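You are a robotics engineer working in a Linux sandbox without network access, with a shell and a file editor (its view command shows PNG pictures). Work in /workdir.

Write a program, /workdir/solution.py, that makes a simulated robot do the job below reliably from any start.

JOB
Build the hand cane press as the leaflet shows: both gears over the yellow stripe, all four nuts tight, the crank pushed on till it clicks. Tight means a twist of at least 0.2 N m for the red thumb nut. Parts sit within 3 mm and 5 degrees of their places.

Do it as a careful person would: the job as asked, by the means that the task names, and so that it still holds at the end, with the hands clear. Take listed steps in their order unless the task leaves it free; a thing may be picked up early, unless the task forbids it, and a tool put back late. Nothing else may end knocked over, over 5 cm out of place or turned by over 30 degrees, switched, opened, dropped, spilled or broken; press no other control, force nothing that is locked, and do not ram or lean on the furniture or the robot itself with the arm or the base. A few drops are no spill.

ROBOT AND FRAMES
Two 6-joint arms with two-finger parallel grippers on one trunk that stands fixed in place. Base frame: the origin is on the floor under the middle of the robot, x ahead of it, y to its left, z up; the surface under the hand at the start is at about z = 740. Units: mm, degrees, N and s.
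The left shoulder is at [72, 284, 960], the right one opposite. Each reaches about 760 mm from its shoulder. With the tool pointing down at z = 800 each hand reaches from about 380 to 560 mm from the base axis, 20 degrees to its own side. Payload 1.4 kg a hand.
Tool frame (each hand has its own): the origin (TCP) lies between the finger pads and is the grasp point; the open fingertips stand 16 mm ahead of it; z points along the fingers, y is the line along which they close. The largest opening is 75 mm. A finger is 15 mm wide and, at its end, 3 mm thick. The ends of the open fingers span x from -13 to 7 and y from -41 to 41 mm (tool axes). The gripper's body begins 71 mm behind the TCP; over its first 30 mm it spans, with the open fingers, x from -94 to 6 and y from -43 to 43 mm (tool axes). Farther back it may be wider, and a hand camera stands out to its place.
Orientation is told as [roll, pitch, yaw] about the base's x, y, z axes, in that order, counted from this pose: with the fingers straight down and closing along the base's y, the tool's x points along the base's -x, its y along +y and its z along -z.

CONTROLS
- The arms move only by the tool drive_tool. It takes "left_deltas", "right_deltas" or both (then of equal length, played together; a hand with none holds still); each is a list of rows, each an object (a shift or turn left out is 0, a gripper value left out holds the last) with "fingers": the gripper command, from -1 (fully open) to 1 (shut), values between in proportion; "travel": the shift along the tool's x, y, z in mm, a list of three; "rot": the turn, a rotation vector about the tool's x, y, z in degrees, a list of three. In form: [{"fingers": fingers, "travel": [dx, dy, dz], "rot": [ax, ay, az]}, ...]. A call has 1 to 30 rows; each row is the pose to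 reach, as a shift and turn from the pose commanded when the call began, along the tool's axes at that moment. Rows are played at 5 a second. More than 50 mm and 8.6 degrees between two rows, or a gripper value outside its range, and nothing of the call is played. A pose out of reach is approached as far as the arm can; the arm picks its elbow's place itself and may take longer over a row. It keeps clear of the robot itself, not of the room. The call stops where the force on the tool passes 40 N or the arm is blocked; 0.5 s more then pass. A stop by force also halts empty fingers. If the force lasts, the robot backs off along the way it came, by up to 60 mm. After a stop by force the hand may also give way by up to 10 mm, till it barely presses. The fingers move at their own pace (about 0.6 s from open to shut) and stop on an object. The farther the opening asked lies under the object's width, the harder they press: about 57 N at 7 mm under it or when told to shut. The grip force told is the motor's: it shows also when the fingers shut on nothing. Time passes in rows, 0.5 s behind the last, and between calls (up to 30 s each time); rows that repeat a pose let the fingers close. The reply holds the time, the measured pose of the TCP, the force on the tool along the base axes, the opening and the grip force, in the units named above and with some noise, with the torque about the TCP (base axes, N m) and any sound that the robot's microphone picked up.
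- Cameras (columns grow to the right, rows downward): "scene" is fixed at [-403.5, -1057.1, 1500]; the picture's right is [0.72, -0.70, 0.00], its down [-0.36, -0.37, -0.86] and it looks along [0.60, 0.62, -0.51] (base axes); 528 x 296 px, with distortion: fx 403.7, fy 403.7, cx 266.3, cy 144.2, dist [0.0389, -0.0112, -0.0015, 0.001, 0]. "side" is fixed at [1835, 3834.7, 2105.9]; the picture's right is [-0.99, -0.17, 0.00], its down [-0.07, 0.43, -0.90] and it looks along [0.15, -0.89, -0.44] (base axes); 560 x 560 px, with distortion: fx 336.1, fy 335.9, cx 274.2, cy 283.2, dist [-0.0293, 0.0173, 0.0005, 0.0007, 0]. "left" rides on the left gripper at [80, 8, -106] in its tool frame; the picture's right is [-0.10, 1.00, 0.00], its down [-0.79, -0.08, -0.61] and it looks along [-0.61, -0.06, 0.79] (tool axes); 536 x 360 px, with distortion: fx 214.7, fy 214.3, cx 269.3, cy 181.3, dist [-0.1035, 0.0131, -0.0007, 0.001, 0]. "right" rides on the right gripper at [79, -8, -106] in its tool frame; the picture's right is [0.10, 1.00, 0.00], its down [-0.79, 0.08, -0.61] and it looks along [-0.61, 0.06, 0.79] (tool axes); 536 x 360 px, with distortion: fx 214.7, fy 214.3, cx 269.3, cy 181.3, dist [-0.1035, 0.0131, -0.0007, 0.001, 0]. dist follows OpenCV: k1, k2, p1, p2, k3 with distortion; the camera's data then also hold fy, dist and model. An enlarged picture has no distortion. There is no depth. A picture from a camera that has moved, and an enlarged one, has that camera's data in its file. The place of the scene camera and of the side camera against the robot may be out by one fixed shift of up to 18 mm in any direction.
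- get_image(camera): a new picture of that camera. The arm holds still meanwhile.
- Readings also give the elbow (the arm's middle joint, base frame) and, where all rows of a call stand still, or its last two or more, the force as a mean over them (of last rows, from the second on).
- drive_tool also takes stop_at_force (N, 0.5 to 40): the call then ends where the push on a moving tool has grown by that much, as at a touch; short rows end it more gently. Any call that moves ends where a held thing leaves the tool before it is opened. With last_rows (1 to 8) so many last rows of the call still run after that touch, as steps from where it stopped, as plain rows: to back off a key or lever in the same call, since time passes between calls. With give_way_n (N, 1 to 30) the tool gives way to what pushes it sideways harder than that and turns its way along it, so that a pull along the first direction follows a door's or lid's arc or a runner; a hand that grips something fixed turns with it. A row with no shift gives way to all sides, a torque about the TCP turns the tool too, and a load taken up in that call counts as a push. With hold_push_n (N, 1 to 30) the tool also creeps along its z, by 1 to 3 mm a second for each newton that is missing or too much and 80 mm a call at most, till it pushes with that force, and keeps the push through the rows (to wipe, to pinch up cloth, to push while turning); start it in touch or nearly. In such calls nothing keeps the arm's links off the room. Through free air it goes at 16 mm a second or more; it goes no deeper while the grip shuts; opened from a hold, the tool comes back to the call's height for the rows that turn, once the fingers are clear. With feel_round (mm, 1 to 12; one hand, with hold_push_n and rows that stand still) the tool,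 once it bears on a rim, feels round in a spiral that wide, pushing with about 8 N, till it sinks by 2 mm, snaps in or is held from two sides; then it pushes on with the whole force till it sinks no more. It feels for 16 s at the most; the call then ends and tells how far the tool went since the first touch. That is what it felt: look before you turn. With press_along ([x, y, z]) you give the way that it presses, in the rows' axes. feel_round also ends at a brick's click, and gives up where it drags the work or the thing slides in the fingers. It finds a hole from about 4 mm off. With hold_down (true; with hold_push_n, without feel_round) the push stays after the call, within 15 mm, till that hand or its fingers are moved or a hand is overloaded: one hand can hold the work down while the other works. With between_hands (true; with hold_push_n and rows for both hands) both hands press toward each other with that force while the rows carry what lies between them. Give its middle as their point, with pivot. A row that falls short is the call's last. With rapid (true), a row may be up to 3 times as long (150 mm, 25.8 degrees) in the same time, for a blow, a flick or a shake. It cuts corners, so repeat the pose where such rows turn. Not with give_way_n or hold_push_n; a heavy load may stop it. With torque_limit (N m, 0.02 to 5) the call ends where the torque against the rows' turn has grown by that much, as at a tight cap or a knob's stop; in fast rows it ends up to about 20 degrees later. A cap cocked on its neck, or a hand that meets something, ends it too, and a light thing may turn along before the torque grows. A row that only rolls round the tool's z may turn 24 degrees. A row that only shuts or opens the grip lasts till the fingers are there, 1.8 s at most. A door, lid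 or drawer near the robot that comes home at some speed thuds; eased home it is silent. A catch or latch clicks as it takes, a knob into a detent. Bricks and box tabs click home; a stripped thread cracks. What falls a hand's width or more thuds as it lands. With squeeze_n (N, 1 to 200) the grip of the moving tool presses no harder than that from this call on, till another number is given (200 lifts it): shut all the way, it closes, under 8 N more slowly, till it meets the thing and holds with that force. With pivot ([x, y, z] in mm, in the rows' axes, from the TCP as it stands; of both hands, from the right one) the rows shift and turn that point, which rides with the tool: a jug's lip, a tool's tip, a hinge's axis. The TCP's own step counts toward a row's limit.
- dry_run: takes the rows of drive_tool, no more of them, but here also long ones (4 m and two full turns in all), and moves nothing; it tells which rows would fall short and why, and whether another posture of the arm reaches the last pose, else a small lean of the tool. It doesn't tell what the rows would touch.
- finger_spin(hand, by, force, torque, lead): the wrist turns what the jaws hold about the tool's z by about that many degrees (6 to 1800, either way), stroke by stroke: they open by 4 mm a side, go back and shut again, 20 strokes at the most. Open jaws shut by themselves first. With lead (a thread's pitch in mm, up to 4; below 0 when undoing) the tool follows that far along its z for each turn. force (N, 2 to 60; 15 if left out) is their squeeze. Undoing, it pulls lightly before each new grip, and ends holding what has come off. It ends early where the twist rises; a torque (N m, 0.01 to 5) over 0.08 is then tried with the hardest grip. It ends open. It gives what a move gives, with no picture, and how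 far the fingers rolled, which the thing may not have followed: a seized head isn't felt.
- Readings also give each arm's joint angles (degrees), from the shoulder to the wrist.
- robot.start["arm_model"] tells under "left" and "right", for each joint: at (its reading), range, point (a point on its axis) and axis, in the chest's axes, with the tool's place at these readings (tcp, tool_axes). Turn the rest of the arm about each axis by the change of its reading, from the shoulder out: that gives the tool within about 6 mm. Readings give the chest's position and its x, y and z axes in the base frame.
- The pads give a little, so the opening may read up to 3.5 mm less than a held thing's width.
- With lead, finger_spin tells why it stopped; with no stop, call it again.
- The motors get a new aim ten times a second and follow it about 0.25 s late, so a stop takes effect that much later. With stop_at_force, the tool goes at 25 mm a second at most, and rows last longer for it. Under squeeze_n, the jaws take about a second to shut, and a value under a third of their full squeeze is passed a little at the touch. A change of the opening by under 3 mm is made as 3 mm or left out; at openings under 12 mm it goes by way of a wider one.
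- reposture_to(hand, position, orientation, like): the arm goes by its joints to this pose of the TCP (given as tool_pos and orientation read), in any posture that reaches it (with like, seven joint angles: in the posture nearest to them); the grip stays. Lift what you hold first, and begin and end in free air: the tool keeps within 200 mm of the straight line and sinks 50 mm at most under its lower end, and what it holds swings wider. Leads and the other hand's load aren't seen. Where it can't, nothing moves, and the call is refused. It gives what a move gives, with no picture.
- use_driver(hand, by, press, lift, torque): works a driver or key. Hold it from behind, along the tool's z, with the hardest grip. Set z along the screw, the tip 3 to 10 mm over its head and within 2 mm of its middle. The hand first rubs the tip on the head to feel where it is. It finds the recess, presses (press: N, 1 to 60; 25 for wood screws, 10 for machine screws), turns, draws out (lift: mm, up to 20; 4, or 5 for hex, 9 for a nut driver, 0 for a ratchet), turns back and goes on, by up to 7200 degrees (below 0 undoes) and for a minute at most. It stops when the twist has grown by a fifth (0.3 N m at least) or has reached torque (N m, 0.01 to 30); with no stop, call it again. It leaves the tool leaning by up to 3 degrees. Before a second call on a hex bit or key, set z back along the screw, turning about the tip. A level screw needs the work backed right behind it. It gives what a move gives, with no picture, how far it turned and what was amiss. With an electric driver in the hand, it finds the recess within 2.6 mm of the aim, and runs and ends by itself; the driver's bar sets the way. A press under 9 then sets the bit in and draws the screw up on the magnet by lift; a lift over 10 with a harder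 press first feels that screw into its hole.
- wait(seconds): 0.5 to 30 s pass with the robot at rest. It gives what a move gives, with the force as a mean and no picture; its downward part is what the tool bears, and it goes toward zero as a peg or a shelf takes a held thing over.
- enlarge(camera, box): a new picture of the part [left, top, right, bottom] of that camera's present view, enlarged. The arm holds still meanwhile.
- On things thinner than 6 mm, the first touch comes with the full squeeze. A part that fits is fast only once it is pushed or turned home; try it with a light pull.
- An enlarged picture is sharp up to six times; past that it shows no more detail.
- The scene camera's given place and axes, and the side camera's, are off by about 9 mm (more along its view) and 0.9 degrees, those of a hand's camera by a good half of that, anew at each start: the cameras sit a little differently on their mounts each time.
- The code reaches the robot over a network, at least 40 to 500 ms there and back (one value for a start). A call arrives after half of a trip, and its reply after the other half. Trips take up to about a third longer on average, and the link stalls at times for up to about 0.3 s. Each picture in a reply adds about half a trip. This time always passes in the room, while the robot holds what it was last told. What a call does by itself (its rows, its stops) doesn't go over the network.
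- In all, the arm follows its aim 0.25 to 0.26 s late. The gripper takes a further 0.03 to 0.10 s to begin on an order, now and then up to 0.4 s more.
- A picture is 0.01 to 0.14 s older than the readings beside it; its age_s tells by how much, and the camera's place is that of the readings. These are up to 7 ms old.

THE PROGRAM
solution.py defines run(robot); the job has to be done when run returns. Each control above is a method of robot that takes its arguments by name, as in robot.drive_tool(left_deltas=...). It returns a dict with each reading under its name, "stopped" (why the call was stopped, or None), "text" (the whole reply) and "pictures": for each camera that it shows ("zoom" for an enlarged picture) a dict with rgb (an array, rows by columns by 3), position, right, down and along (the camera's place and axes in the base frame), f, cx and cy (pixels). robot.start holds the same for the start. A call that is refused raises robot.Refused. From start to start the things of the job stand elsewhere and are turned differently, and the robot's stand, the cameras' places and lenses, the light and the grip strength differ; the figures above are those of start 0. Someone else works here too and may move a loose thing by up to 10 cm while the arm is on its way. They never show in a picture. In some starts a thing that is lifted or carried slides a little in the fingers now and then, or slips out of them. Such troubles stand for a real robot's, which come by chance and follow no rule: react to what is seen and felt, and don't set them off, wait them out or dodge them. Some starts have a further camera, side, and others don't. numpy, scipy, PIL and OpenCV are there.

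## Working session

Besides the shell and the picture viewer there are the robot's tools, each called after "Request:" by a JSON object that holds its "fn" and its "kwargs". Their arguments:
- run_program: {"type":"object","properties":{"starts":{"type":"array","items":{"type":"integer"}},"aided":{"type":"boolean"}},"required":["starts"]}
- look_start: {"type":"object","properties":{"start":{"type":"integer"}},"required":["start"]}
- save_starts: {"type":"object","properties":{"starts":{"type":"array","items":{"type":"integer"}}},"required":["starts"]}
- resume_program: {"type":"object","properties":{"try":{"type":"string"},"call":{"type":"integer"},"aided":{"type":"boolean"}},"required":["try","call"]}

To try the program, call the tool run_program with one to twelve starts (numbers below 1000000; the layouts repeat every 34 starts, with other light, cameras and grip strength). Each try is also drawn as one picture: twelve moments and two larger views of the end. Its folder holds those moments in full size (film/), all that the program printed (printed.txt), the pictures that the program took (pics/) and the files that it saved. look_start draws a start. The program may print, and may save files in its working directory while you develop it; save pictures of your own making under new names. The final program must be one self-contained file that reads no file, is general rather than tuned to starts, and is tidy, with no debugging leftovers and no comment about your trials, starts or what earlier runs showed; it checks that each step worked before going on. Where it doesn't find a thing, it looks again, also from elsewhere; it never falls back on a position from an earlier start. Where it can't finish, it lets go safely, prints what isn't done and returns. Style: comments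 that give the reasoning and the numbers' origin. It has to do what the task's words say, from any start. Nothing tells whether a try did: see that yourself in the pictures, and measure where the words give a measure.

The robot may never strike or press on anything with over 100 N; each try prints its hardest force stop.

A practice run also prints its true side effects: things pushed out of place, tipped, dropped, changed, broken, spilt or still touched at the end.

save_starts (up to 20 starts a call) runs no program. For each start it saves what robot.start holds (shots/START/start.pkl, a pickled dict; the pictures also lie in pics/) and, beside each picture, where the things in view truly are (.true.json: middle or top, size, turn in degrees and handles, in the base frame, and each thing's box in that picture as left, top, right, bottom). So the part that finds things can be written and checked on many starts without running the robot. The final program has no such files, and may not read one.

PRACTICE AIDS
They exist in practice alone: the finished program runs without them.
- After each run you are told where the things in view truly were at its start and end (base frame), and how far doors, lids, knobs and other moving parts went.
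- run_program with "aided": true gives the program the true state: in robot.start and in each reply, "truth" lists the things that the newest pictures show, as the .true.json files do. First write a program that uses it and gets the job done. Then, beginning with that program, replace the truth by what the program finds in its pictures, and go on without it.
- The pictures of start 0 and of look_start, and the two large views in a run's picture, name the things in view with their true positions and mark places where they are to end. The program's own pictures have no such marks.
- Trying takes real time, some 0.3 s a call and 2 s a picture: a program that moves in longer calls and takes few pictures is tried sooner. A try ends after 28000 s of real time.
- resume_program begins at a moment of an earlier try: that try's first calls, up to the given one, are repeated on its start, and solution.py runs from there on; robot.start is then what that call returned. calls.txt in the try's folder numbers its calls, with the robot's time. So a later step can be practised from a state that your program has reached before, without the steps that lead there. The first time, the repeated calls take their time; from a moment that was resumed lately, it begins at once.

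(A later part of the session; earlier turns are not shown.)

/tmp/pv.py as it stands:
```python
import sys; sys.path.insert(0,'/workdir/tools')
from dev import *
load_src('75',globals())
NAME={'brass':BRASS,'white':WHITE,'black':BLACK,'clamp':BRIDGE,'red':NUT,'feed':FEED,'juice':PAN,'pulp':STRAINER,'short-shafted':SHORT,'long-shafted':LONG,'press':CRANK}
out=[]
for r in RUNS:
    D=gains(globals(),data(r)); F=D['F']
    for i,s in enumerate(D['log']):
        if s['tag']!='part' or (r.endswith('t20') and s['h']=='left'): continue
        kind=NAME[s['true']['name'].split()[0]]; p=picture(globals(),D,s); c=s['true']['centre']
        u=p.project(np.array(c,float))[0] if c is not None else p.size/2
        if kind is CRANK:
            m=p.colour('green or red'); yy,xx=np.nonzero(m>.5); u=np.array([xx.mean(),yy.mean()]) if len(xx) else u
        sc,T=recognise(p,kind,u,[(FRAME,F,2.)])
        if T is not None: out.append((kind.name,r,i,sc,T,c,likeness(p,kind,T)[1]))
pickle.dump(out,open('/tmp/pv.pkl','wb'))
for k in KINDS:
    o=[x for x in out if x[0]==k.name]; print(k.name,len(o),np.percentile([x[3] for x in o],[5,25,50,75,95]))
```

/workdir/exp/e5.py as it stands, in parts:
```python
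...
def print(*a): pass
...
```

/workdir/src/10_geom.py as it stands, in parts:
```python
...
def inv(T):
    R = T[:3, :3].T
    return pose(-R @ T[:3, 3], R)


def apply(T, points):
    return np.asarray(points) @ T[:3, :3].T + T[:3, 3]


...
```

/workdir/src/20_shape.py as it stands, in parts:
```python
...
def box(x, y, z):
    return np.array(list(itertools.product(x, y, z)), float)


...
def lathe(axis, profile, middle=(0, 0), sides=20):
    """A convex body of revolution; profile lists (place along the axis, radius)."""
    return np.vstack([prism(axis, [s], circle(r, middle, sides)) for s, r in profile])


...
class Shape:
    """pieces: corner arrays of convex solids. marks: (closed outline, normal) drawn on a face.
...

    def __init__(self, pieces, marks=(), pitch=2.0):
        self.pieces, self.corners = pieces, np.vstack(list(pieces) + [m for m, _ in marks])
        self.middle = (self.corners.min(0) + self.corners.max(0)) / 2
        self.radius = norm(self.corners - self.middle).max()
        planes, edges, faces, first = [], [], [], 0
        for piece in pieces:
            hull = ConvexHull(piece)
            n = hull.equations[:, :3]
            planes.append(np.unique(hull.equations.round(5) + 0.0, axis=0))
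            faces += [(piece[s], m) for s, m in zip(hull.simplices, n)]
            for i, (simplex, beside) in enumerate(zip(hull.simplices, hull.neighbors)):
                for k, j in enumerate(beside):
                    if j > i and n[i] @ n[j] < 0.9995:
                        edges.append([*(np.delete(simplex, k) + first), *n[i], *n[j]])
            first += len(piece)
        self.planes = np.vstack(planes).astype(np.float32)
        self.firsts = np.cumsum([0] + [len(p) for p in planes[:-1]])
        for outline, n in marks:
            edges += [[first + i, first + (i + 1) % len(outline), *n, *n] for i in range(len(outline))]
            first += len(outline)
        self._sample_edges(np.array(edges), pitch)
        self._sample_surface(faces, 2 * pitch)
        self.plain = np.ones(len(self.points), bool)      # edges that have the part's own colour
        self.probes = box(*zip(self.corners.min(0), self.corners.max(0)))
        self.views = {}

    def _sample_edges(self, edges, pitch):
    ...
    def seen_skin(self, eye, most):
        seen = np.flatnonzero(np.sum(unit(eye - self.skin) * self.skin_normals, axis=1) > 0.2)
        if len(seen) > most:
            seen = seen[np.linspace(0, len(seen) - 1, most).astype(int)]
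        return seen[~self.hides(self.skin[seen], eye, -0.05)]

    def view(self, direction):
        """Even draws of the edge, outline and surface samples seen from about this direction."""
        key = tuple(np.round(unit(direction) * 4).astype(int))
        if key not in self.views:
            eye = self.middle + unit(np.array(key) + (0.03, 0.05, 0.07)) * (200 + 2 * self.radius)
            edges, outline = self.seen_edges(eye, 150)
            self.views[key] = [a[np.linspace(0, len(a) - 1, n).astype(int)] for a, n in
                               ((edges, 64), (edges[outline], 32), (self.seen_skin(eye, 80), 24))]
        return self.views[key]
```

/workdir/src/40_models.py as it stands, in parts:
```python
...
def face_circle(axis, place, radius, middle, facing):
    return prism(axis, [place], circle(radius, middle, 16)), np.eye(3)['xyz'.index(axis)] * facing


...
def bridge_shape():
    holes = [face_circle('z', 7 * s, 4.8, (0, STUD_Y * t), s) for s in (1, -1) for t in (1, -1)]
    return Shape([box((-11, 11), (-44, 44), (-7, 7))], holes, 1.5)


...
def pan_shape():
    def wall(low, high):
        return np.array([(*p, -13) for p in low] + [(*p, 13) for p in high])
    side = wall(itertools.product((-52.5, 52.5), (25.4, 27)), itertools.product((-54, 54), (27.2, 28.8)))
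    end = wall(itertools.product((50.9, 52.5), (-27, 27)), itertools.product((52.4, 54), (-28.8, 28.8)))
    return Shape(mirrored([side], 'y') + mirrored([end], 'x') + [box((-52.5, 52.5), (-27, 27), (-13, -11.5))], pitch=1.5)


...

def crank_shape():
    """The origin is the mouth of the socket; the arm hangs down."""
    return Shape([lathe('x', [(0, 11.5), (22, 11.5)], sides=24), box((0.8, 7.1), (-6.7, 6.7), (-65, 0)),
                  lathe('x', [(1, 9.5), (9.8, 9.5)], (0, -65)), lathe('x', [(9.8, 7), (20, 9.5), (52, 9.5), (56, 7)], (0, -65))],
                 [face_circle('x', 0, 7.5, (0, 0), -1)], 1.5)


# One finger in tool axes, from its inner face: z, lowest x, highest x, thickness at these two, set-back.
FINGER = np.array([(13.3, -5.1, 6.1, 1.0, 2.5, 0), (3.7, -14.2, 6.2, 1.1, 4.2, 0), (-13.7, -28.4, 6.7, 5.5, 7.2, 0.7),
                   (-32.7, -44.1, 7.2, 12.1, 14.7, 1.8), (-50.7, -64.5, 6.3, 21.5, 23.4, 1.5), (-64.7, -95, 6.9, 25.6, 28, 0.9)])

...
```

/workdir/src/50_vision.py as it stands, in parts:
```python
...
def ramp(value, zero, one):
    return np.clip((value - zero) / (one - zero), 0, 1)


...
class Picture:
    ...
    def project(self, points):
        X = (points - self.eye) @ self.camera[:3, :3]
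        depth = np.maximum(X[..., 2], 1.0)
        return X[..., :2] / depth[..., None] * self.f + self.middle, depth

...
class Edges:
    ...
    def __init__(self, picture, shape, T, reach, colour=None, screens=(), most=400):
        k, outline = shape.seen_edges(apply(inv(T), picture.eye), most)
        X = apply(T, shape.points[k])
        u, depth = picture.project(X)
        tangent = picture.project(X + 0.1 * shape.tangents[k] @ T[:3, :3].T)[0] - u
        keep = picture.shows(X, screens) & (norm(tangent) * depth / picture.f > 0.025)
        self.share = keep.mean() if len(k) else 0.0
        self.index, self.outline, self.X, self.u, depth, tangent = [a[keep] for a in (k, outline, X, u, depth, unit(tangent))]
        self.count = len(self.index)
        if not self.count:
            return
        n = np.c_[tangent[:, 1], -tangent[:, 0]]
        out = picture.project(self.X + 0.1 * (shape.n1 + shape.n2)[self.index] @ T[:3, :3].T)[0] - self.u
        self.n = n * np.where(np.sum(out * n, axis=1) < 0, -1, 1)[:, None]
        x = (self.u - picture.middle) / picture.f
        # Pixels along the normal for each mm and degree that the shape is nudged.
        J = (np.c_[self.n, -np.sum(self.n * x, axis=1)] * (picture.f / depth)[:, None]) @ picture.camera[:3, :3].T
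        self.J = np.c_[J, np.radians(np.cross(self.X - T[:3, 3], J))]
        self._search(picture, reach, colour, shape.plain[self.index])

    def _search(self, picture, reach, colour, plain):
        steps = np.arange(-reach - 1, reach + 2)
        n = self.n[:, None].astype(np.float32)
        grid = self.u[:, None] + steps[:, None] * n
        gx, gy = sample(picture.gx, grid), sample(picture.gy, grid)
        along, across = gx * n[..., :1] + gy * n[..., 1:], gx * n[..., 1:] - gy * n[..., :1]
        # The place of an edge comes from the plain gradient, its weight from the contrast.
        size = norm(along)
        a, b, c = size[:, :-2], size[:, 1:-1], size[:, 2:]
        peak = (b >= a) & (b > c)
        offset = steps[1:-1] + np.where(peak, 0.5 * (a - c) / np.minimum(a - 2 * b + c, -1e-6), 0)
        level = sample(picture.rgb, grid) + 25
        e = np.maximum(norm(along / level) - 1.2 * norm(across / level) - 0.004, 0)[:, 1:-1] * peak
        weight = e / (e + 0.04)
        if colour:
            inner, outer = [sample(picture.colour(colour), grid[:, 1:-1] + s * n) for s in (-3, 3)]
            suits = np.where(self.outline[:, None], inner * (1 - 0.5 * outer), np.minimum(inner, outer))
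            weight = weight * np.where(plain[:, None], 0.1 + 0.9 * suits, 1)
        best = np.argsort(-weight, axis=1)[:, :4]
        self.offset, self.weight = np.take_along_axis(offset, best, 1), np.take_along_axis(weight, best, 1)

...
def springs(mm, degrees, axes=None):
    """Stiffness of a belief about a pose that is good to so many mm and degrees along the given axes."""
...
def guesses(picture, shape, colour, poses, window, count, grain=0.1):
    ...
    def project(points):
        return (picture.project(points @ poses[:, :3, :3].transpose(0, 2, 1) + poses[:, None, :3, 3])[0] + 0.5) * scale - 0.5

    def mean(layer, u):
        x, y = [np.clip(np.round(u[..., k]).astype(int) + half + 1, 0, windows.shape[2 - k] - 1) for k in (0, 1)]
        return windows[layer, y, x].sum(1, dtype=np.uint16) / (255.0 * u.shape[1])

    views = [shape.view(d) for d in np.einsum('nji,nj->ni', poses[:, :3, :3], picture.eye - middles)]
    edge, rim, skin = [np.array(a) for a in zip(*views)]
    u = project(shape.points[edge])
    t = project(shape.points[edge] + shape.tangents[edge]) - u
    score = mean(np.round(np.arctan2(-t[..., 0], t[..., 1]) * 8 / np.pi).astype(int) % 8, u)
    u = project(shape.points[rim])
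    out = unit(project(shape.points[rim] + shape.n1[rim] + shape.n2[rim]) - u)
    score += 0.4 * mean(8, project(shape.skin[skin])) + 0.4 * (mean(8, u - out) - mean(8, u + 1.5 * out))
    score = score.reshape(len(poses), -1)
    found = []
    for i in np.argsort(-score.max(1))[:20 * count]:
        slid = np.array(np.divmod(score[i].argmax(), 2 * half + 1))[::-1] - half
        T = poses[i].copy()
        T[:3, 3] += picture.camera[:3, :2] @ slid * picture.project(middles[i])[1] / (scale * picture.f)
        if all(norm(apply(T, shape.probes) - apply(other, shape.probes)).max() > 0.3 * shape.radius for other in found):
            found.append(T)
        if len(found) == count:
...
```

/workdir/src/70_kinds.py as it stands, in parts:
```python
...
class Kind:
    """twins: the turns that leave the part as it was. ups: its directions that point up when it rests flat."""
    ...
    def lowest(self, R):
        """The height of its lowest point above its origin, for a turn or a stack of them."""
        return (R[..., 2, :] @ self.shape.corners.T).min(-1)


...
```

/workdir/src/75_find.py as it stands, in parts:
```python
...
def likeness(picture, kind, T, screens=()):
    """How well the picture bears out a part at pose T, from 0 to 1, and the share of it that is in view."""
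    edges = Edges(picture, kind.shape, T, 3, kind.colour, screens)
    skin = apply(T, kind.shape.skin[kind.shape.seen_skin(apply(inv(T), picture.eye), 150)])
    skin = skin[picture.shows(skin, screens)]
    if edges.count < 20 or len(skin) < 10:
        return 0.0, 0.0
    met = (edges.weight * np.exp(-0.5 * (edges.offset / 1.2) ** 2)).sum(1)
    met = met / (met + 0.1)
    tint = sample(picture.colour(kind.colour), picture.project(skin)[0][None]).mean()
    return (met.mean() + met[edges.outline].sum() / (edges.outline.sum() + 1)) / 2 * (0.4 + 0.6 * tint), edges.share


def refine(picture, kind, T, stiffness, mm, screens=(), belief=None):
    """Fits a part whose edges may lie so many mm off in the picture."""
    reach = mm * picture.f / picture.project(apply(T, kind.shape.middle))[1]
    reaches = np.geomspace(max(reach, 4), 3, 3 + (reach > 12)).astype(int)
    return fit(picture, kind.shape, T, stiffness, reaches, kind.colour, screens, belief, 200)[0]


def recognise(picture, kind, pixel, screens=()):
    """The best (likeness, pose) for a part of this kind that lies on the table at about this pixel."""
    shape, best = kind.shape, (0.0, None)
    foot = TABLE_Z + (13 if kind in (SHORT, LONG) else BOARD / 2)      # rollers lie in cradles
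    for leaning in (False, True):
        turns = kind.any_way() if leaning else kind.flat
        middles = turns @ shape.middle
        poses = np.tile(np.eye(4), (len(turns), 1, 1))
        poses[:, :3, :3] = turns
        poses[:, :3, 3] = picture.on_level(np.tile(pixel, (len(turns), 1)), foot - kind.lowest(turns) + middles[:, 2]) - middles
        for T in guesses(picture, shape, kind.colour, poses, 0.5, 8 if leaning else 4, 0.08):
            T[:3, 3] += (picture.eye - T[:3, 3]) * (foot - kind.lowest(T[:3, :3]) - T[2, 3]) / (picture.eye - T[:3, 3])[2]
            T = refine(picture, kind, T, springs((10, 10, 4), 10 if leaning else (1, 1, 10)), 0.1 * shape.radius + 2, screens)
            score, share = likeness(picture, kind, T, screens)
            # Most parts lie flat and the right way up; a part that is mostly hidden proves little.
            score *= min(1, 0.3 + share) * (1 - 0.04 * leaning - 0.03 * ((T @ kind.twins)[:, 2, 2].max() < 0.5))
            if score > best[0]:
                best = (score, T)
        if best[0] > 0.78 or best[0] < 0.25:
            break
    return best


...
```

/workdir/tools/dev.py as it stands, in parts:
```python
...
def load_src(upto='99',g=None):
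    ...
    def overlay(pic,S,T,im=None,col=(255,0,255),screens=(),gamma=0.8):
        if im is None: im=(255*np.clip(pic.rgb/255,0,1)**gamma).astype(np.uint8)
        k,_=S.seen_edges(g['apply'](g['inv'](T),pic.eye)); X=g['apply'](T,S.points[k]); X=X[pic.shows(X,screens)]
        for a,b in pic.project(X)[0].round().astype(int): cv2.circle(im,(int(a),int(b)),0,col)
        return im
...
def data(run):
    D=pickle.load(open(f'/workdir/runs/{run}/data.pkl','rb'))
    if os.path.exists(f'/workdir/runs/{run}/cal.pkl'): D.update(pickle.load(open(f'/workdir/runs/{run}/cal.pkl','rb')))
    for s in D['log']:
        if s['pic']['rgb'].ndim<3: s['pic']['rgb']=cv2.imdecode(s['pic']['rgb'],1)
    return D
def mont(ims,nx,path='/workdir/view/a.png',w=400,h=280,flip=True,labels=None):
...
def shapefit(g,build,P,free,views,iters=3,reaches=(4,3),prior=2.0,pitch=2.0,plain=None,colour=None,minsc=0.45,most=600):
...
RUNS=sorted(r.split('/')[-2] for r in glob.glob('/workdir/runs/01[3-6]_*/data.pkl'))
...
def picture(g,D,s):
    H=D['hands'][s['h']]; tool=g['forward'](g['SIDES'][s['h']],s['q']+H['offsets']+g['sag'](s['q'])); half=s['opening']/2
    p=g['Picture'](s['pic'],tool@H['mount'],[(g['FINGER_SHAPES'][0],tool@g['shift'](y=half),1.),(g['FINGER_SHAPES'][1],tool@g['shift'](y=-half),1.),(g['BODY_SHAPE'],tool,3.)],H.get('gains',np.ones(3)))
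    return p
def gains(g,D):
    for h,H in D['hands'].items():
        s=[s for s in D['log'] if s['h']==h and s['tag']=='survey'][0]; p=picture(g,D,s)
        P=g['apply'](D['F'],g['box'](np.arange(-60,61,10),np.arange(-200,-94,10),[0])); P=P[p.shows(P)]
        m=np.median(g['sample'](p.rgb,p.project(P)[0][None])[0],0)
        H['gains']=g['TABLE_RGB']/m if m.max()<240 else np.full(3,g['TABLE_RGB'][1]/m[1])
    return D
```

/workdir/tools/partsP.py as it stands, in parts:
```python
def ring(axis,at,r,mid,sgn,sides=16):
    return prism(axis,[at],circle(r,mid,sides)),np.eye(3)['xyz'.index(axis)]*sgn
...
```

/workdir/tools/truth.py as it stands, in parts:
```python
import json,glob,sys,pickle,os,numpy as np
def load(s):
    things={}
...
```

View /workdir/view/a.png

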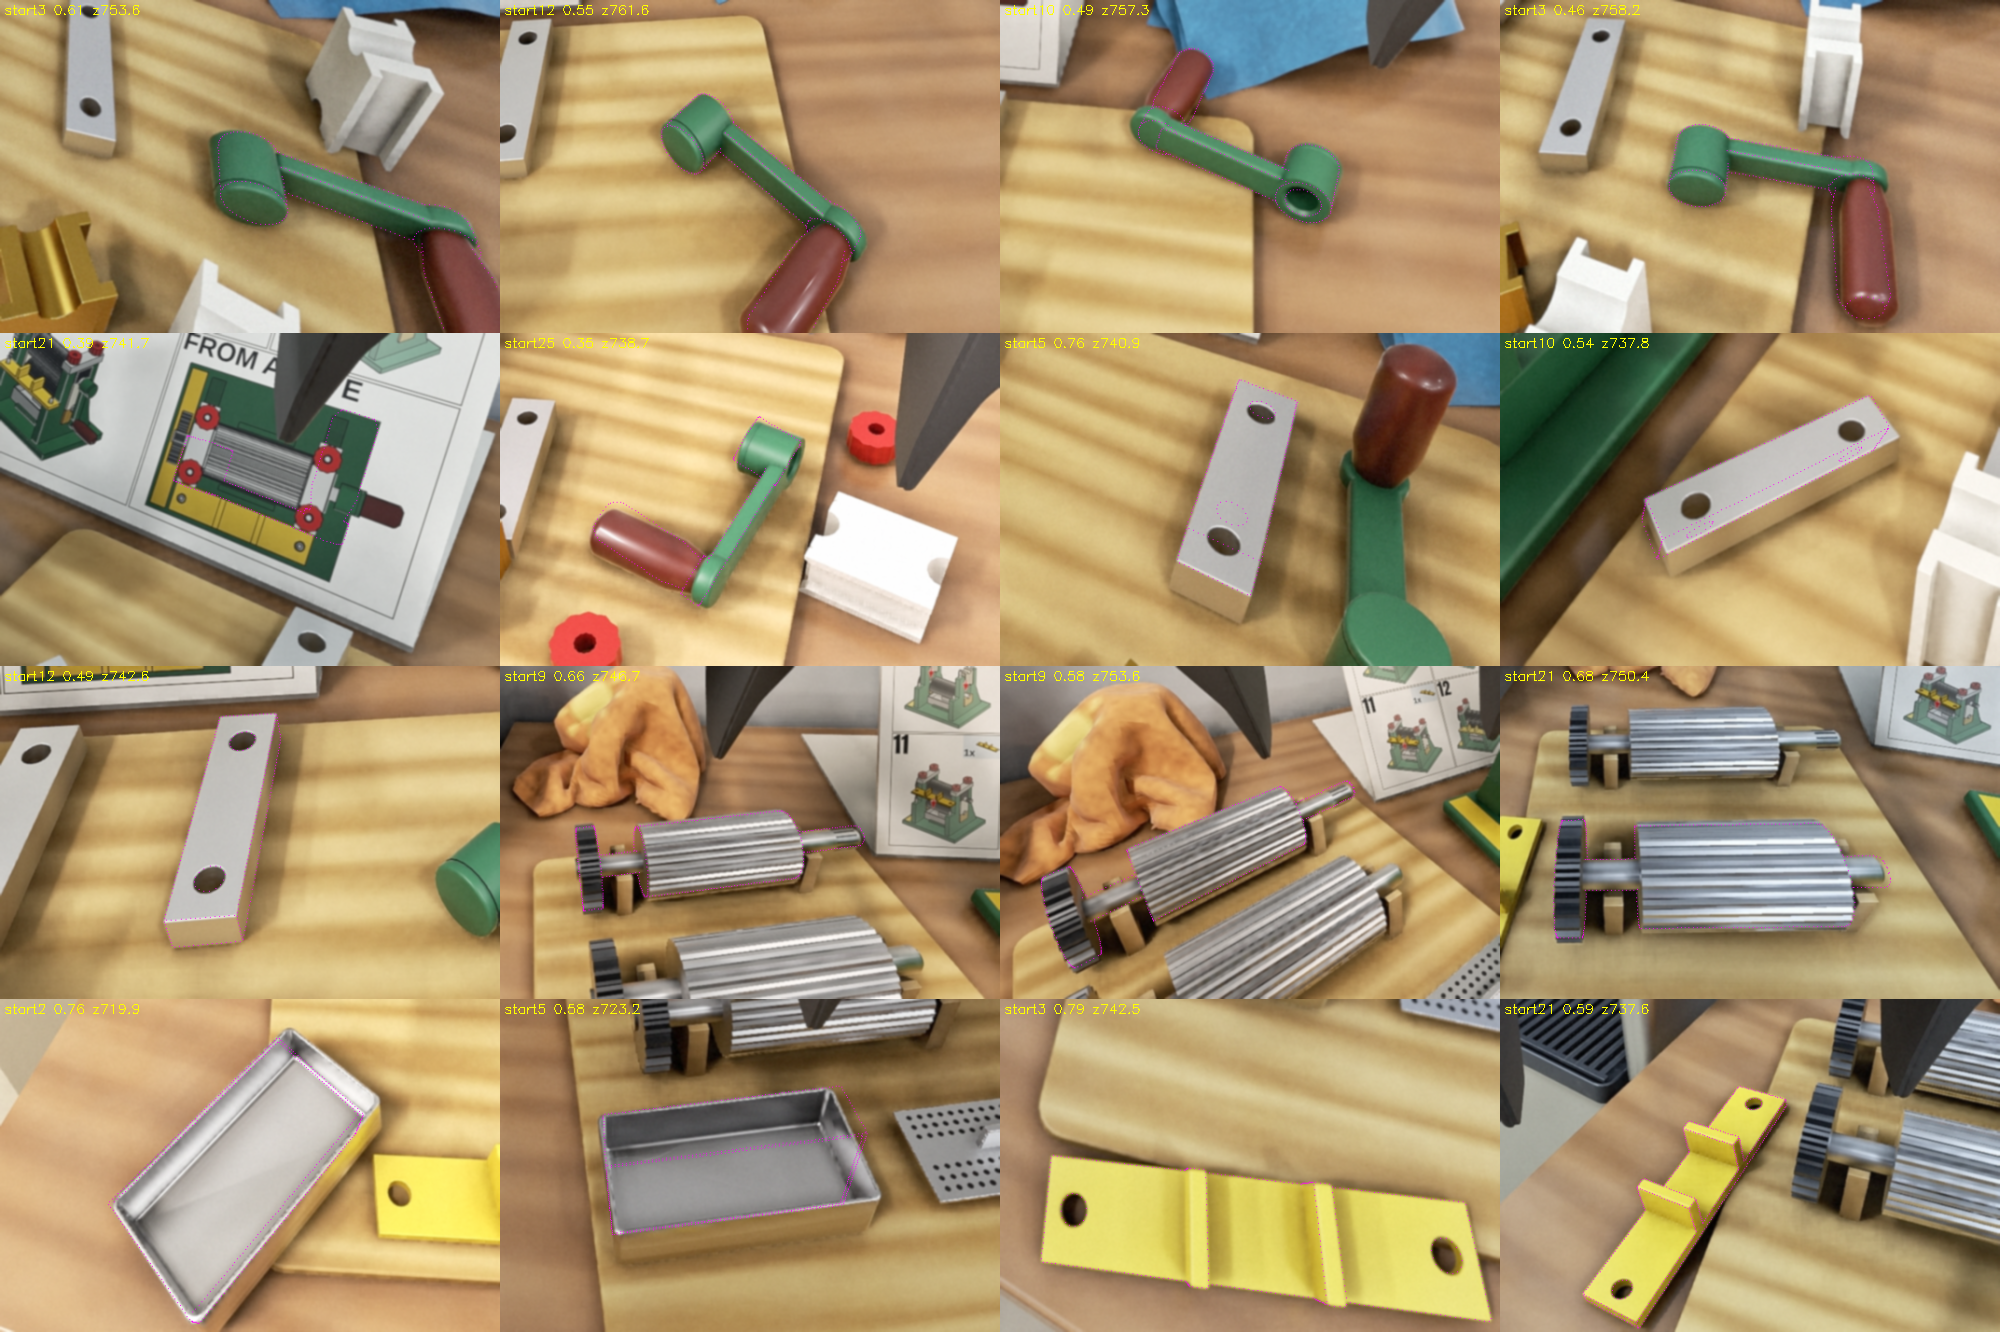

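```bash
cd /workdir; python3 - <<'E'
s=open('src/50_vision.py').read()
s=s.replace('''            weight = weight * np.where(plain[:, None], 0.1 + 0.9 * suits, 1)''','''            weight = weight * np.where(plain[:, None], 0.1 + 0.9 * suits, 1)''')
s=s.replace('''    def mean(layer, u):
        x, y = [np.clip(np.round(u[..., k]).astype(int) + half + 1, 0, windows.shape[2 - k] - 1) for k in (0, 1)]
        return windows[layer, y, x].sum(1, dtype=np.uint16) / (255.0 * u.shape[1])
''','''    def mean(layer, u, counted=None):
        x, y = [np.clip(np.round(u[..., k]).astype(int) + half + 1, 0, windows.shape[2 - k] - 1) for k in (0, 1)]
        counted = np.ones(x.shape, bool) if counted is None else counted
        total = (windows[layer, y, x] * counted[..., None, None]).sum(1, dtype=np.uint16)
        return total / (255.0 * np.maximum(counted.sum(1), 1))[:, None, None]
''')
s=s.replace('''    score += 0.4 * mean(8, project(shape.skin[skin])) + 0.4 * (mean(8, u - out) - mean(8, u + 1.5 * out))
''','''    inner = mean(8, project(shape.skin[skin]), shape.coloured(skin, poses[:, 2, :3]))
    score += 0.4 * (inner + (inner if shape.shiny else mean(8, u - out)) - mean(8, u + 1.5 * out))
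''')
s=s.replace("self._search(picture, reach, colour, shape.plain[self.index])","self._search(picture, reach, None if shape.shiny else colour, shape.plain[self.index])")
open('src/50_vision.py','w').write(s)
s=open('src/20_shape.py').read()
s=s.replace("def __init__(self, pieces, marks=(), pitch=2.0):","def __init__(self, pieces, marks=(), pitch=2.0, shiny=False):")
s=s.replace("        self.views = {}\n","        self.shiny, self.views = shiny, {}\n")
s=s.replace('''    def view(self, direction):''','''    def coloured(self, skin, up):
        """Which surface samples show the part's own colour: the sides of a shiny part mirror the table."""
        return np.sum(self.skin_normals[skin] * up[..., None, :], axis=-1) > (0.5 if self.shiny else -2)

    def view(self, direction):''')
open('src/20_shape.py','w').write(s)
s=open('src/40_models.py').read()
s=s.replace("(-7, 7))], holes, 1.5)","(-7, 7))], holes, 1.5, shiny=True)").replace("(-13, -11.5))], pitch=1.5)","(-13, -11.5))], pitch=1.5, shiny=True)")
open('src/40_models.py','w').write(s)
s=open('src/75_find.py').read()
s=s.replace('''    skin = apply(T, kind.shape.skin[kind.shape.seen_skin(apply(inv(T), picture.eye), 150)])
''','''    seen = kind.shape.seen_skin(apply(inv(T), picture.eye), 150)
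    skin = apply(T, kind.shape.skin[seen[kind.shape.coloured(seen, T[2, :3])]])
''')
s=s.replace('''            score *= min(1, 0.3 + share) * (1 - 0.04 * leaning - 0.03 * ((T @ kind.twins)[:, 2, 2].max() < 0.5))
''','''            score *= min(1, 0.3 + share) * (1 - 0.04 * leaning - 0.03 * ((T @ kind.twins)[:, 2, 2].max() < 0.5))
            score *= 1 - 0.5 * ramp(abs(T[2, 3] + kind.lowest(T[:3, :3]) - foot), 10, 25)
''')
open('src/75_find.py','w').write(s)
E
cat > /tmp/cf.py <<'E'
import sys; sys.path.insert(0,'/workdir/tools')
from dev import *
load_src('75',globals()); exec(open('/workdir/tools/partsP.py').read())
out=pickle.load(open('/tmp/pv.pkl','rb')); DD={r:gains(globals(),data(r)) for r in RUNS}
K={k.name:k for k in KINDS}
def pic(x): D=DD[x[1]]; return picture(globals(),D,D['log'][x[2]])
def crankb(P):
    L=P['L']
    return [lathe('x',[(0,P['R']-1),(1,P['R']),(P['H']-1,P['R']),(P['H'],P['R']-1)],sides=24),box((P['a0'],P['a1']),(-P['w'],P['w']),(-L,0)),lathe('x',[(P['b0'],P['br']),(P['b1'],P['br'])],(0,-L)),
      lathe('x',[(P['b1'],P['h0']),(P['hx1'],P['hr']),(P['hx2'],P['hr2']),(P['hx3'],P['h3'])],(0,-L))],[ring('x',0,P['r'],(0,0),-1)]
P=dict(R=12,H=23,a0=0.8,a1=7.5,w=7,L=68,b0=1,b1=10,br=10,h0=7.5,hx1=21,hr=10.5,hx2=54,hr2=10.5,hx3=58,h3=7.5,r=7.7)
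V=[]
for x in out:
    if x[0]=='crank' and x[3]>.33 and x[6]>.7:
        p=pic(x)
        if apply(inv(DD[x[1]]['F']),x[4][:3,3])[1]>120: continue
        T=x[4].copy(); k=(p.eye[2]-747)/(p.eye[2]-T[2,3]-CRANK.lowest(T[:3,:3])); T[:3,3]=p.eye+(T[:3,3]-p.eye)*k; V.append([p,T,springs((20,20,2),10),T.copy(),[]])
print(len(V))
for reach in ((12,8,6),(8,5),(5,4),(4,3)):
    S=shapefit(globals(),crankb,P,list(P),V,3,reach,colour='green or red',minsc=0.4,pitch=1.5)
print([(round(v[1][2,3]+(v[1][2,:3]@S.corners.T).min(),1),v[1][2,:3].round(2).tolist()) for v in V])
mont([overlay(v[0],S,v[1]) for v in V[:16]],4,w=500,h=333)
E
python3 /tmp/cf.py
```

```text
18
R=12.79 H=23.57 a0=1.30 a1=7.09 w=7.47 L=71.92 b0=1.21 b1=8.93 br=10.36 h0=7.85 hx1=20.44 hr=10.38 hx2=55.20 hr2=10.39 hx3=58.63 h3=7.60 r=8.43 | score 0.593 18
R=12.72 H=24.14 a0=1.64 a1=7.31 w=7.72 L=72.93 b0=1.55 b1=8.31 br=10.34 h0=7.76 hx1=21.10 hr=10.19 hx2=55.90 hr2=10.23 hx3=58.86 h3=6.70 r=8.54 | score 0.593 18
R=12.69 H=24.31 a0=1.71 a1=7.34 w=7.82 L=73.24 b0=1.41 b1=8.21 br=10.26 h0=7.72 hx1=21.65 hr=10.22 hx2=56.22 hr2=10.18 hx3=58.87 h3=6.02 r=8.57 | score 0.584 18
R=12.69 H=24.31 a0=1.68 a1=7.32 w=7.82 L=73.28 b0=1.26 b1=8.18 br=10.20 h0=7.77 hx1=21.96 hr=10.24 hx2=56.27 hr2=10.17 hx3=58.93 h3=5.63 r=8.58 | score 0.591 18
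[(np.float64(744.7), [-0.09, 0.99, -0.08]), (np.float64(751.9), [0.04, 1.0, 0.01]), (np.float64(744.4), [0.01, 0.99, 0.14]), (np.float64(743.3), [-0.13, 0.99, -0.01]), (np.float64(749.0), [-0.03, 1.0, 0.01]), (np.float64(751.0), [-0.03, 1.0, 0.02]), (np.float64(746.0), [0.99, 0.04, 0.13]), (np.float64(747.0), [0.02, 1.0, 0.01]), (np.float64(745.5), [-0.21, 0.97, -0.11]), (np.float64(712.9), [0.33, 0.59, 0.74]), (np.float64(736.6), [0.13, 0.94, 0.31]), (np.float64(744.7), [-0.19, 0.95, -0.25]), (np.float64(744.5), [-0.03, 0.99, 0.1]), (np.float64(743.2), [-0.04, 0.99, 0.09]), (np.float64(741.7), [-0.01, 1.0, -0.07]), (np.float64(749.9), [1.0, 0.0, 0.01]), (np.float64(750.3), [1.0, 0.0, 0.01]), (np.float64(747.8), [0.1, 0.99, 0.08])]
```

View /workdir/view/a.png

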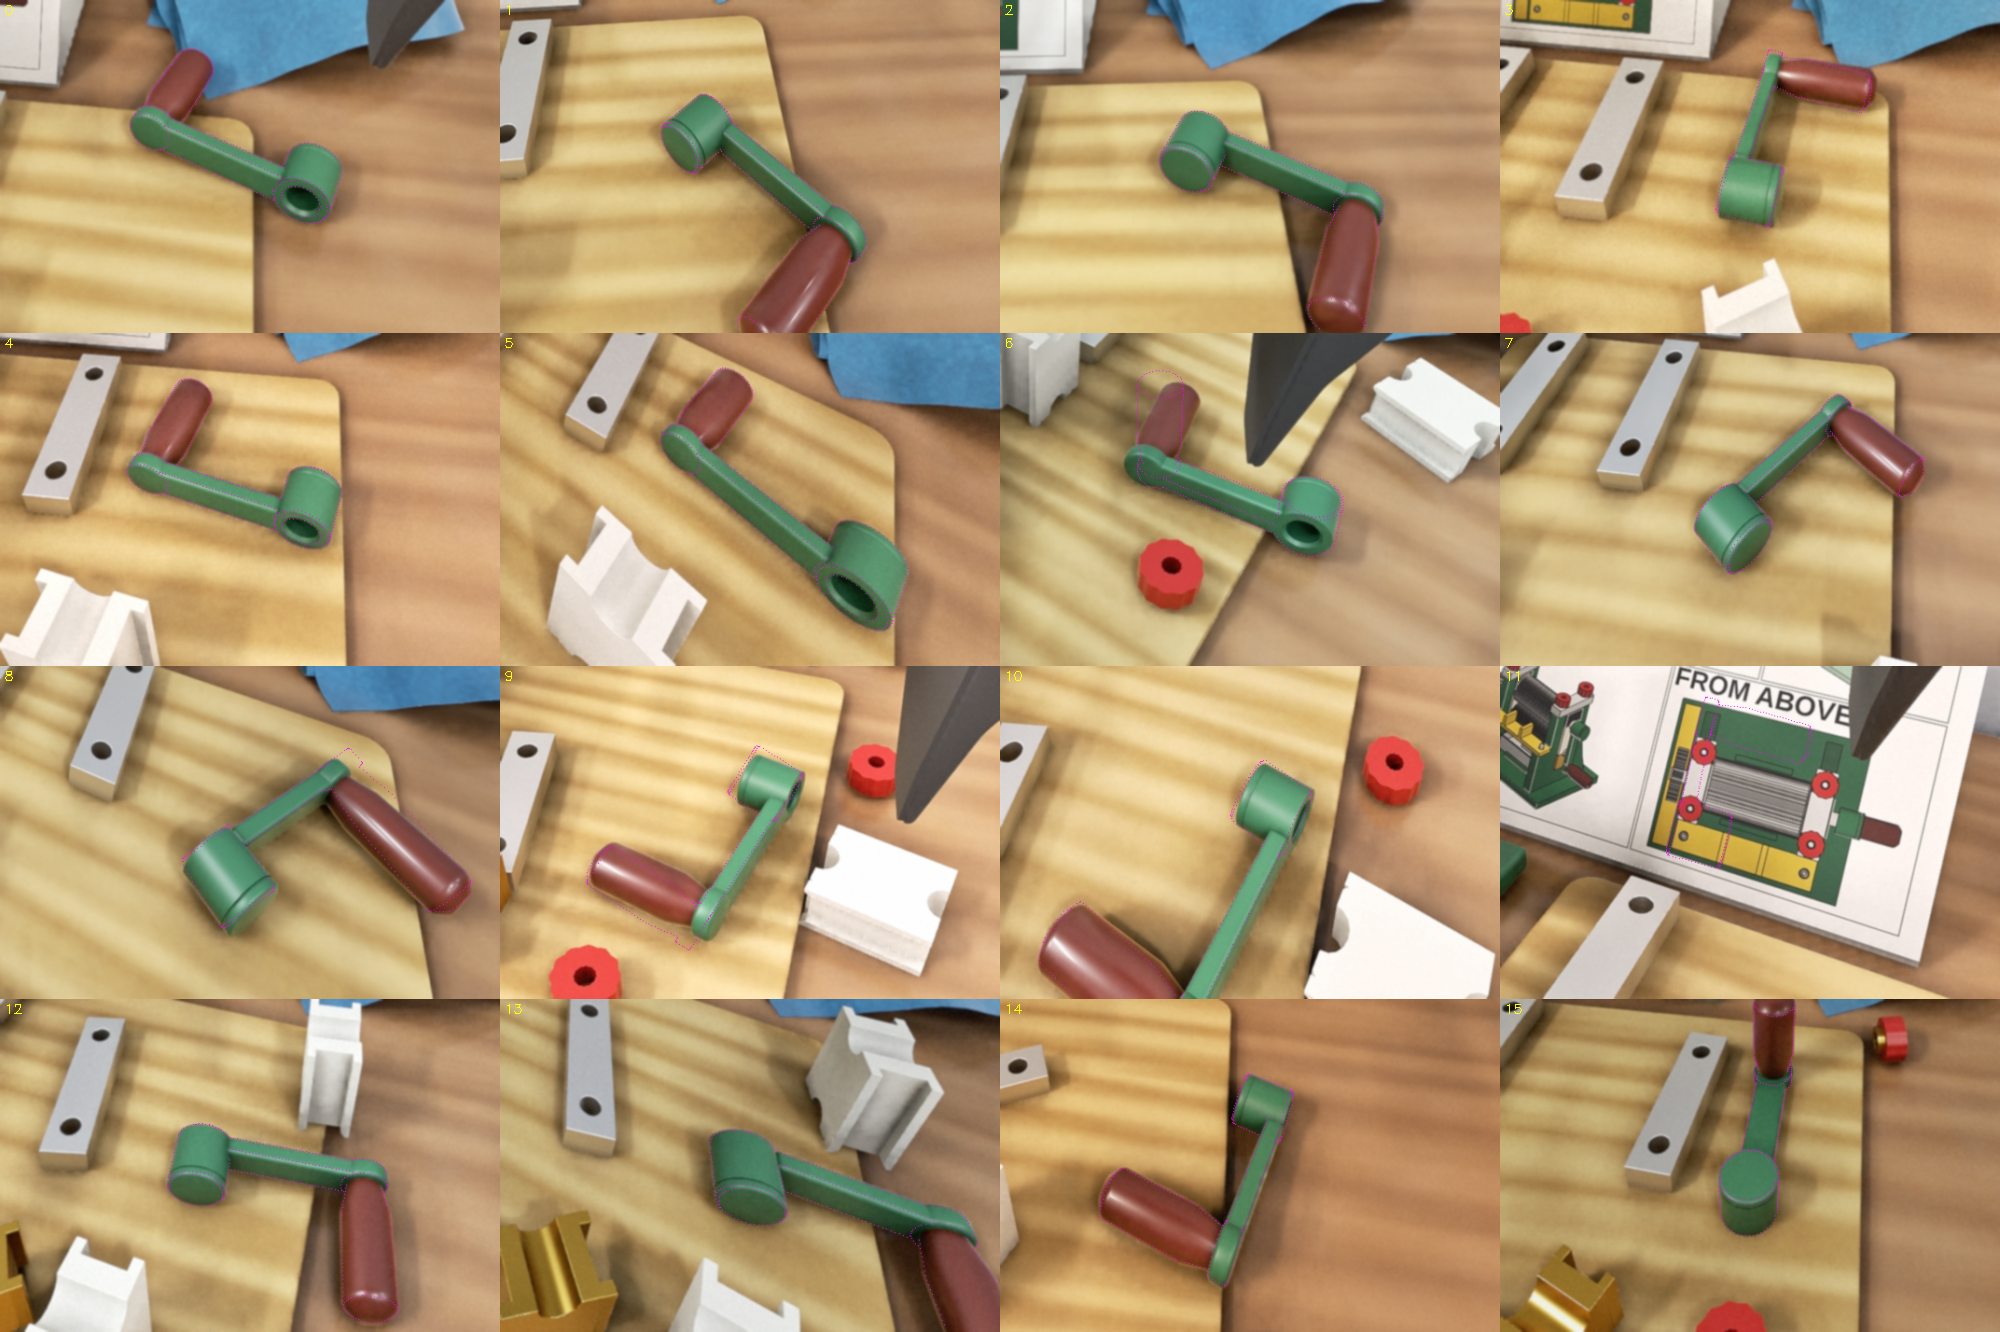

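```bash
cd /workdir; cat > /tmp/cf2.py <<'E'
exec(open('/tmp/cf.py').read().split("P=dict(R=12")[0])
P=dict(R=12.5,H=24,a0=1.5,a1=7.3,w=7.7,L=73,b0=1.2,b1=8.2,br=10,h0=7.7,hx1=21.5,hr=10,hx2=55.5,hr2=10,hx3=58.3,h3=6,r=8.3)
Ls=range(56,86,3)
KS=[Kind('crank',1,Shape(*crankb({**P,'L':L}),pitch=1.5),'green or red',[np.eye(4)],[X_AXIS,Y_AXIS,-Y_AXIS]) for L in Ls]
ims=[];lab=[]
for x in out:
    if x[0]=='crank' and x[3]>.3 and x[6]>.7:
        p=pic(x)
        if apply(inv(DD[x[1]]['F']),x[4][:3,3])[1]>100: continue
        R=[]
        for k in KS:
            T=x[4].copy(); f=(p.eye[2]-747)/(p.eye[2]-T[2,3]-k.lowest(T[:3,:3])); T[:3,3]=p.eye+(T[:3,3]-p.eye)*f
            T=refine(p,k,T,springs((20,20,5),10),8); T=refine(p,k,T,springs((20,20,20),10),2); R.append((likeness(p,k,T)[0],T,k))
        i=np.argmax([r[0] for r in R]); print(x[1],Ls[i],np.array([r[0] for r in R]),round(R[i][1][2,3]+R[i][2].lowest(R[i][1][:3,:3]),1))
E
python3 /tmp/cf2.py; python3 - <<'E'
import sys; sys.path.insert(0,'/workdir/tools')
from truth import load
import collections
c=collections.defaultdict(set)
for s in range(34):
    for t in load(s): c[t['name']].add(tuple(t['size']))
print(dict(c))
E
```

```text
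014_start10 74 [0.42 0.43 0.39 0.48 0.6  0.68 0.71 0.65 0.43 0.4 ] 745.9
014_start12 71 [0.42 0.41 0.47 0.54 0.58 0.65 0.65 0.53 0.48 0.47] 757.8
014_start17 74 [0.42 0.39 0.38 0.39 0.52 0.61 0.61 0.54 0.44 0.41] 744.4
014_start2 65 [0.39 0.4  0.43 0.46 0.46 0.46 0.41 0.4  0.34 0.35] 743.5
014_start20 71 [0.44 0.43 0.42 0.48 0.53 0.64 0.64 0.58 0.44 0.42] 754.6
014_start20 74 [0.43 0.42 0.43 0.46 0.49 0.62 0.67 0.58 0.57 0.57] 750.7
014_start21 83 [0.32 0.34 0.35 0.37 0.39 0.38 0.37 0.38 0.38 0.39] 736.1
014_start22 74 [0.41 0.4  0.33 0.44 0.52 0.58 0.61 0.42 0.39 0.41] 750.1
014_start22 62 [0.34 0.38 0.39 0.35 0.36 0.37 0.37 0.31 0.31 0.29] 735.9
014_start25 68 [0.3  0.31 0.33 0.35 0.37 0.36 0.23 0.25 0.26 0.18] 722.3
014_start25 77 [0.36 0.34 0.37 0.38 0.38 0.44 0.49 0.51 0.47 0.41] 737.7
014_start3 74 [0.45 0.45 0.44 0.37 0.52 0.62 0.66 0.59 0.51 0.42] 743.8
014_start3 71 [0.54 0.5  0.55 0.59 0.67 0.72 0.71 0.59 0.61 0.57] 749.2
014_start4 74 [0.45 0.47 0.48 0.51 0.55 0.57 0.58 0.43 0.37 0.38] 741.9
014_start5 71 [0.47 0.48 0.5  0.52 0.56 0.6  0.58 0.56 0.51 0.52] 755.8
014_start5 74 [0.43 0.44 0.5  0.53 0.55 0.55 0.55 0.52 0.5  0.47] 752.9
014_start9 71 [0.44 0.42 0.43 0.47 0.6  0.67 0.66 0.57 0.5  0.45] 753.7
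{'black top block': {(25.0, 40.0, 26.0)}, 'brass bearing block': {(25.0, 40.0, 28.0)}, 'clamp bridge': {(22.0, 88.0, 14.0)}, 'feed plate': {(148.0, 31.0, 24.0)}, 'hand press frame': {(200.0, 160.0, 182.0)}, 'juice pan': {(108.0, 58.0, 26.0)}, 'long-shafted roller': {(53.0, 53.0, 197.0)}, 'pulp strainer': {(98.0, 48.0, 21.0)}, 'red thumb nut': {(25.0, 25.0, 16.0)}, 'short-shafted roller': {(53.0, 53.0, 172.0)}, 'white spacer block': {(25.0, 40.0, 54.0)}}
```

```bash
cd /workdir; python3 - <<'E'
s=open('src/40_models.py').read()
a=s.index("def crank_shape"); b=s.index("# One finger in tool axes")
s=s[:a]+'''def crank_shape():
    """The origin is the mouth of the socket; the arm hangs down."""
    end = (0, -73.3)
    return Shape([lathe('x', [(0, 11.7), (1, 12.7), (23.3, 12.7), (24.3, 11.7)], sides=24),
                  box((1.6, 7.3), (-7.8, 7.8), (end[1], 0)), lathe('x', [(1.3, 10.2), (8.2, 10.2)], end),
                  lathe('x', [(8.2, 7.8), (22, 10.2), (56.2, 10.2), (58.9, 6)], end)],
                 [face_circle('x', 0, 8.4, (0, 0), -1)], 1.5)


'''+s[b:]
open('src/40_models.py','w').write(s)
E
time python3 /tmp/pv.py
cat > /tmp/cf3.py <<'E'
exec(open('/tmp/cf.py').read().split("P=dict(R=12")[0])
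def nutb(P): return [lathe('z',[(P['z'],P['R']),(8,P['R'])],sides=24),lathe('z',[(-8,P['b']),(P['z'],P['b'])],sides=16)],[ring('z',s*8,P['r'],(0,0),s) for s in(1,-1)]
JOBS={'nut':(nutb,dict(R=12.2,z=-4,b=7,r=4),[]),'brass block':PARTS['brass bearing block'],'white block':PARTS['white spacer block'],'black block':PARTS['black top block'],'bridge':PARTS['clamp bridge'],
'feed plate':(feedb,dict(hx=74,hy=15.5,t=-7,f0=18,f1=24,fy0=-15.5,fy1=15.5,h=12,r=4.8,x=64,y=0),['hx']),'pan':PARTS['juice pan'],'strainer':(strb,dict(hx=49,hy=24,z=-2.5,fx=20,fy=1.5,h=10.5),['hx']),
'short roller':(rollb,dict(g0=-92,g1=-80,gr=26.5,b=51,br=23,sr=7,e=80),['gr']),'long roller':(rollb,dict(g0=-92,g1=-80,gr=26.5,b=51,br=23,sr=7,e=105),['gr']),
'crank':(crankb,dict(R=12.7,H=24.3,a0=1.6,a1=7.3,w=7.8,L=73.3,b0=1.3,b1=8.2,br=10.2,h0=7.8,hx1=22,hr=10.2,hx2=56.2,hr2=10.2,hx3=58.9,h3=6,r=8.4),['L'])}
for n,(b,P,fixed) in JOBS.items():
    o=sorted([x for x in out if x[0]==n and x[6]>.8],key=lambda x:-x[3]); o=o[:min(40,int(len(o)*.8))]
    V=[[pic(x),x[4].copy(),springs((20,20,4),5),x[4].copy(),[]] for x in o]; print(n,end=': ')
    S=shapefit(globals(),b,P,[k for k in P if k not in fixed],V,4,(4,3),colour=None if K[n].shape.shiny else K[n].colour,minsc=0.45,pitch=1.5)
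    print('   z0',np.percentile([v[1][2,3]+(v[1][2,:3]@S.corners.T).min() for v in V],[10,25,50,75,90]), 'dc',np.median([apply(v[1],S.middle)-x[5] for v,x in zip(V,o) if x[5] is not None] or [0],0))
E
python3 /tmp/cf3.py
```

```text
feed plate 20 [0.56 0.59 0.69 0.74 0.78]
crank 26 [0.2  0.32 0.5  0.61 0.65]
nut 84 [0.17 0.57 0.59 0.64 0.76]
brass block 54 [0.58 0.68 0.73 0.75 0.79]
long roller 26 [0.54 0.58 0.62 0.64 0.66]
short roller 27 [0.55 0.58 0.63 0.64 0.67]
pan 19 [0.73 0.77 0.78 0.8  0.81]
strainer 26 [0.75 0.77 0.8  0.81 0.84]
white block 55 [0.23 0.7  0.74 0.76 0.79]
bridge 40 [0.71 0.76 0.81 0.83 0.85]
black block 44 [0.62 0.7  0.76 0.8  0.83]
nut: R=12.55 z=-3.54 b=6.44 r=4.03 | score 0.71 40
   z0 [746.67 750.09 752.82 754.52 759.11] dc [-5.82 -0.93 10.36]
brass block: hx=12.66 h=13.76 r=7.45 c=-0.16 web=15.31 g=8.71 | score 0.755 40
   z0 [743.37 745.36 746.16 746.61 747.15] dc [ 1.32 -0.21 -1.68]
white block: hx=12.65 h=26.81 r=7.42 c=-0.05 web=15.31 g=8.72 | score 0.755 40
   z0 [742.54 745.23 746.16 747.35 748.03] dc [ 0.79 -0.79 -1.6 ]
black block: hx=12.61 h=12.70 r=7.50 c=0.24 web=15.32 g=8.73 | score 0.804 29
   z0 [743.84 746.05 747.07 747.78 748.46] dc [ 0.78 -0.56 -0.91]
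bridge: hx=10.99 h=6.70 r=4.96 y=30.02 | score 0.86 32
   z0 [742.64 743.39 744.36 745.26 746.61] dc [ 0.54  0.2  -3.71]
feed plate: hy=15.33 t=-7.56 f0=18.17 f1=23.76 fy0=-15.14 fy1=15.27 h=10.96 r=5.01 x=64.08 y=0.01 | score 0.73 13
   z0 [741.74 744.35 746.93 748.99 749.2 ] dc [-0.08 -0.11  0.43]
pan: Y=28.30 x=53.03 y=27.48 h=13.76 t=1.09 | score 0.785 13
   z0 [740.7  741.97 743.51 744.93 745.94] dc [-0.36  2.18 -2.33]
strainer: hy=23.87 z=-1.74 fx=20.02 fy=1.47 h=11.08 | score 0.765 19
   z0 [749.11 750.99 751.77 752.65 753.08] dc [1.22 0.97 1.56]
short roller: g0=-91.54 g1=-79.69 b=50.05 br=22.73 sr=6.68 e=76.68 | score 0.623 21
   z0 [749.29 752.61 754.91 756.14 757.  ] dc [-1.73 -1.67  1.95]
long roller: g0=-92.35 g1=-80.32 b=50.43 br=23.45 sr=5.58 e=103.19 | score 0.653 20
   z0 [749.42 751.35 753.11 754.63 755.18] dc [ 0.38 -0.34 -0.61]
crank: R=12.63 H=24.28 a0=1.43 a1=7.28 w=7.71 b0=1.04 b1=7.93 br=10.14 h0=7.57 hx1=20.99 hr=10.19 hx2=55.73 hr2=10.24 hx3=59.34 h3=5.28 r=8.55 | score 0.587 19
   z0 [743.41 744.7  748.91 750.66 752.09] dc 0.0
real	1m27.903s
user	1m26.445s
sys	0m0.225s
```

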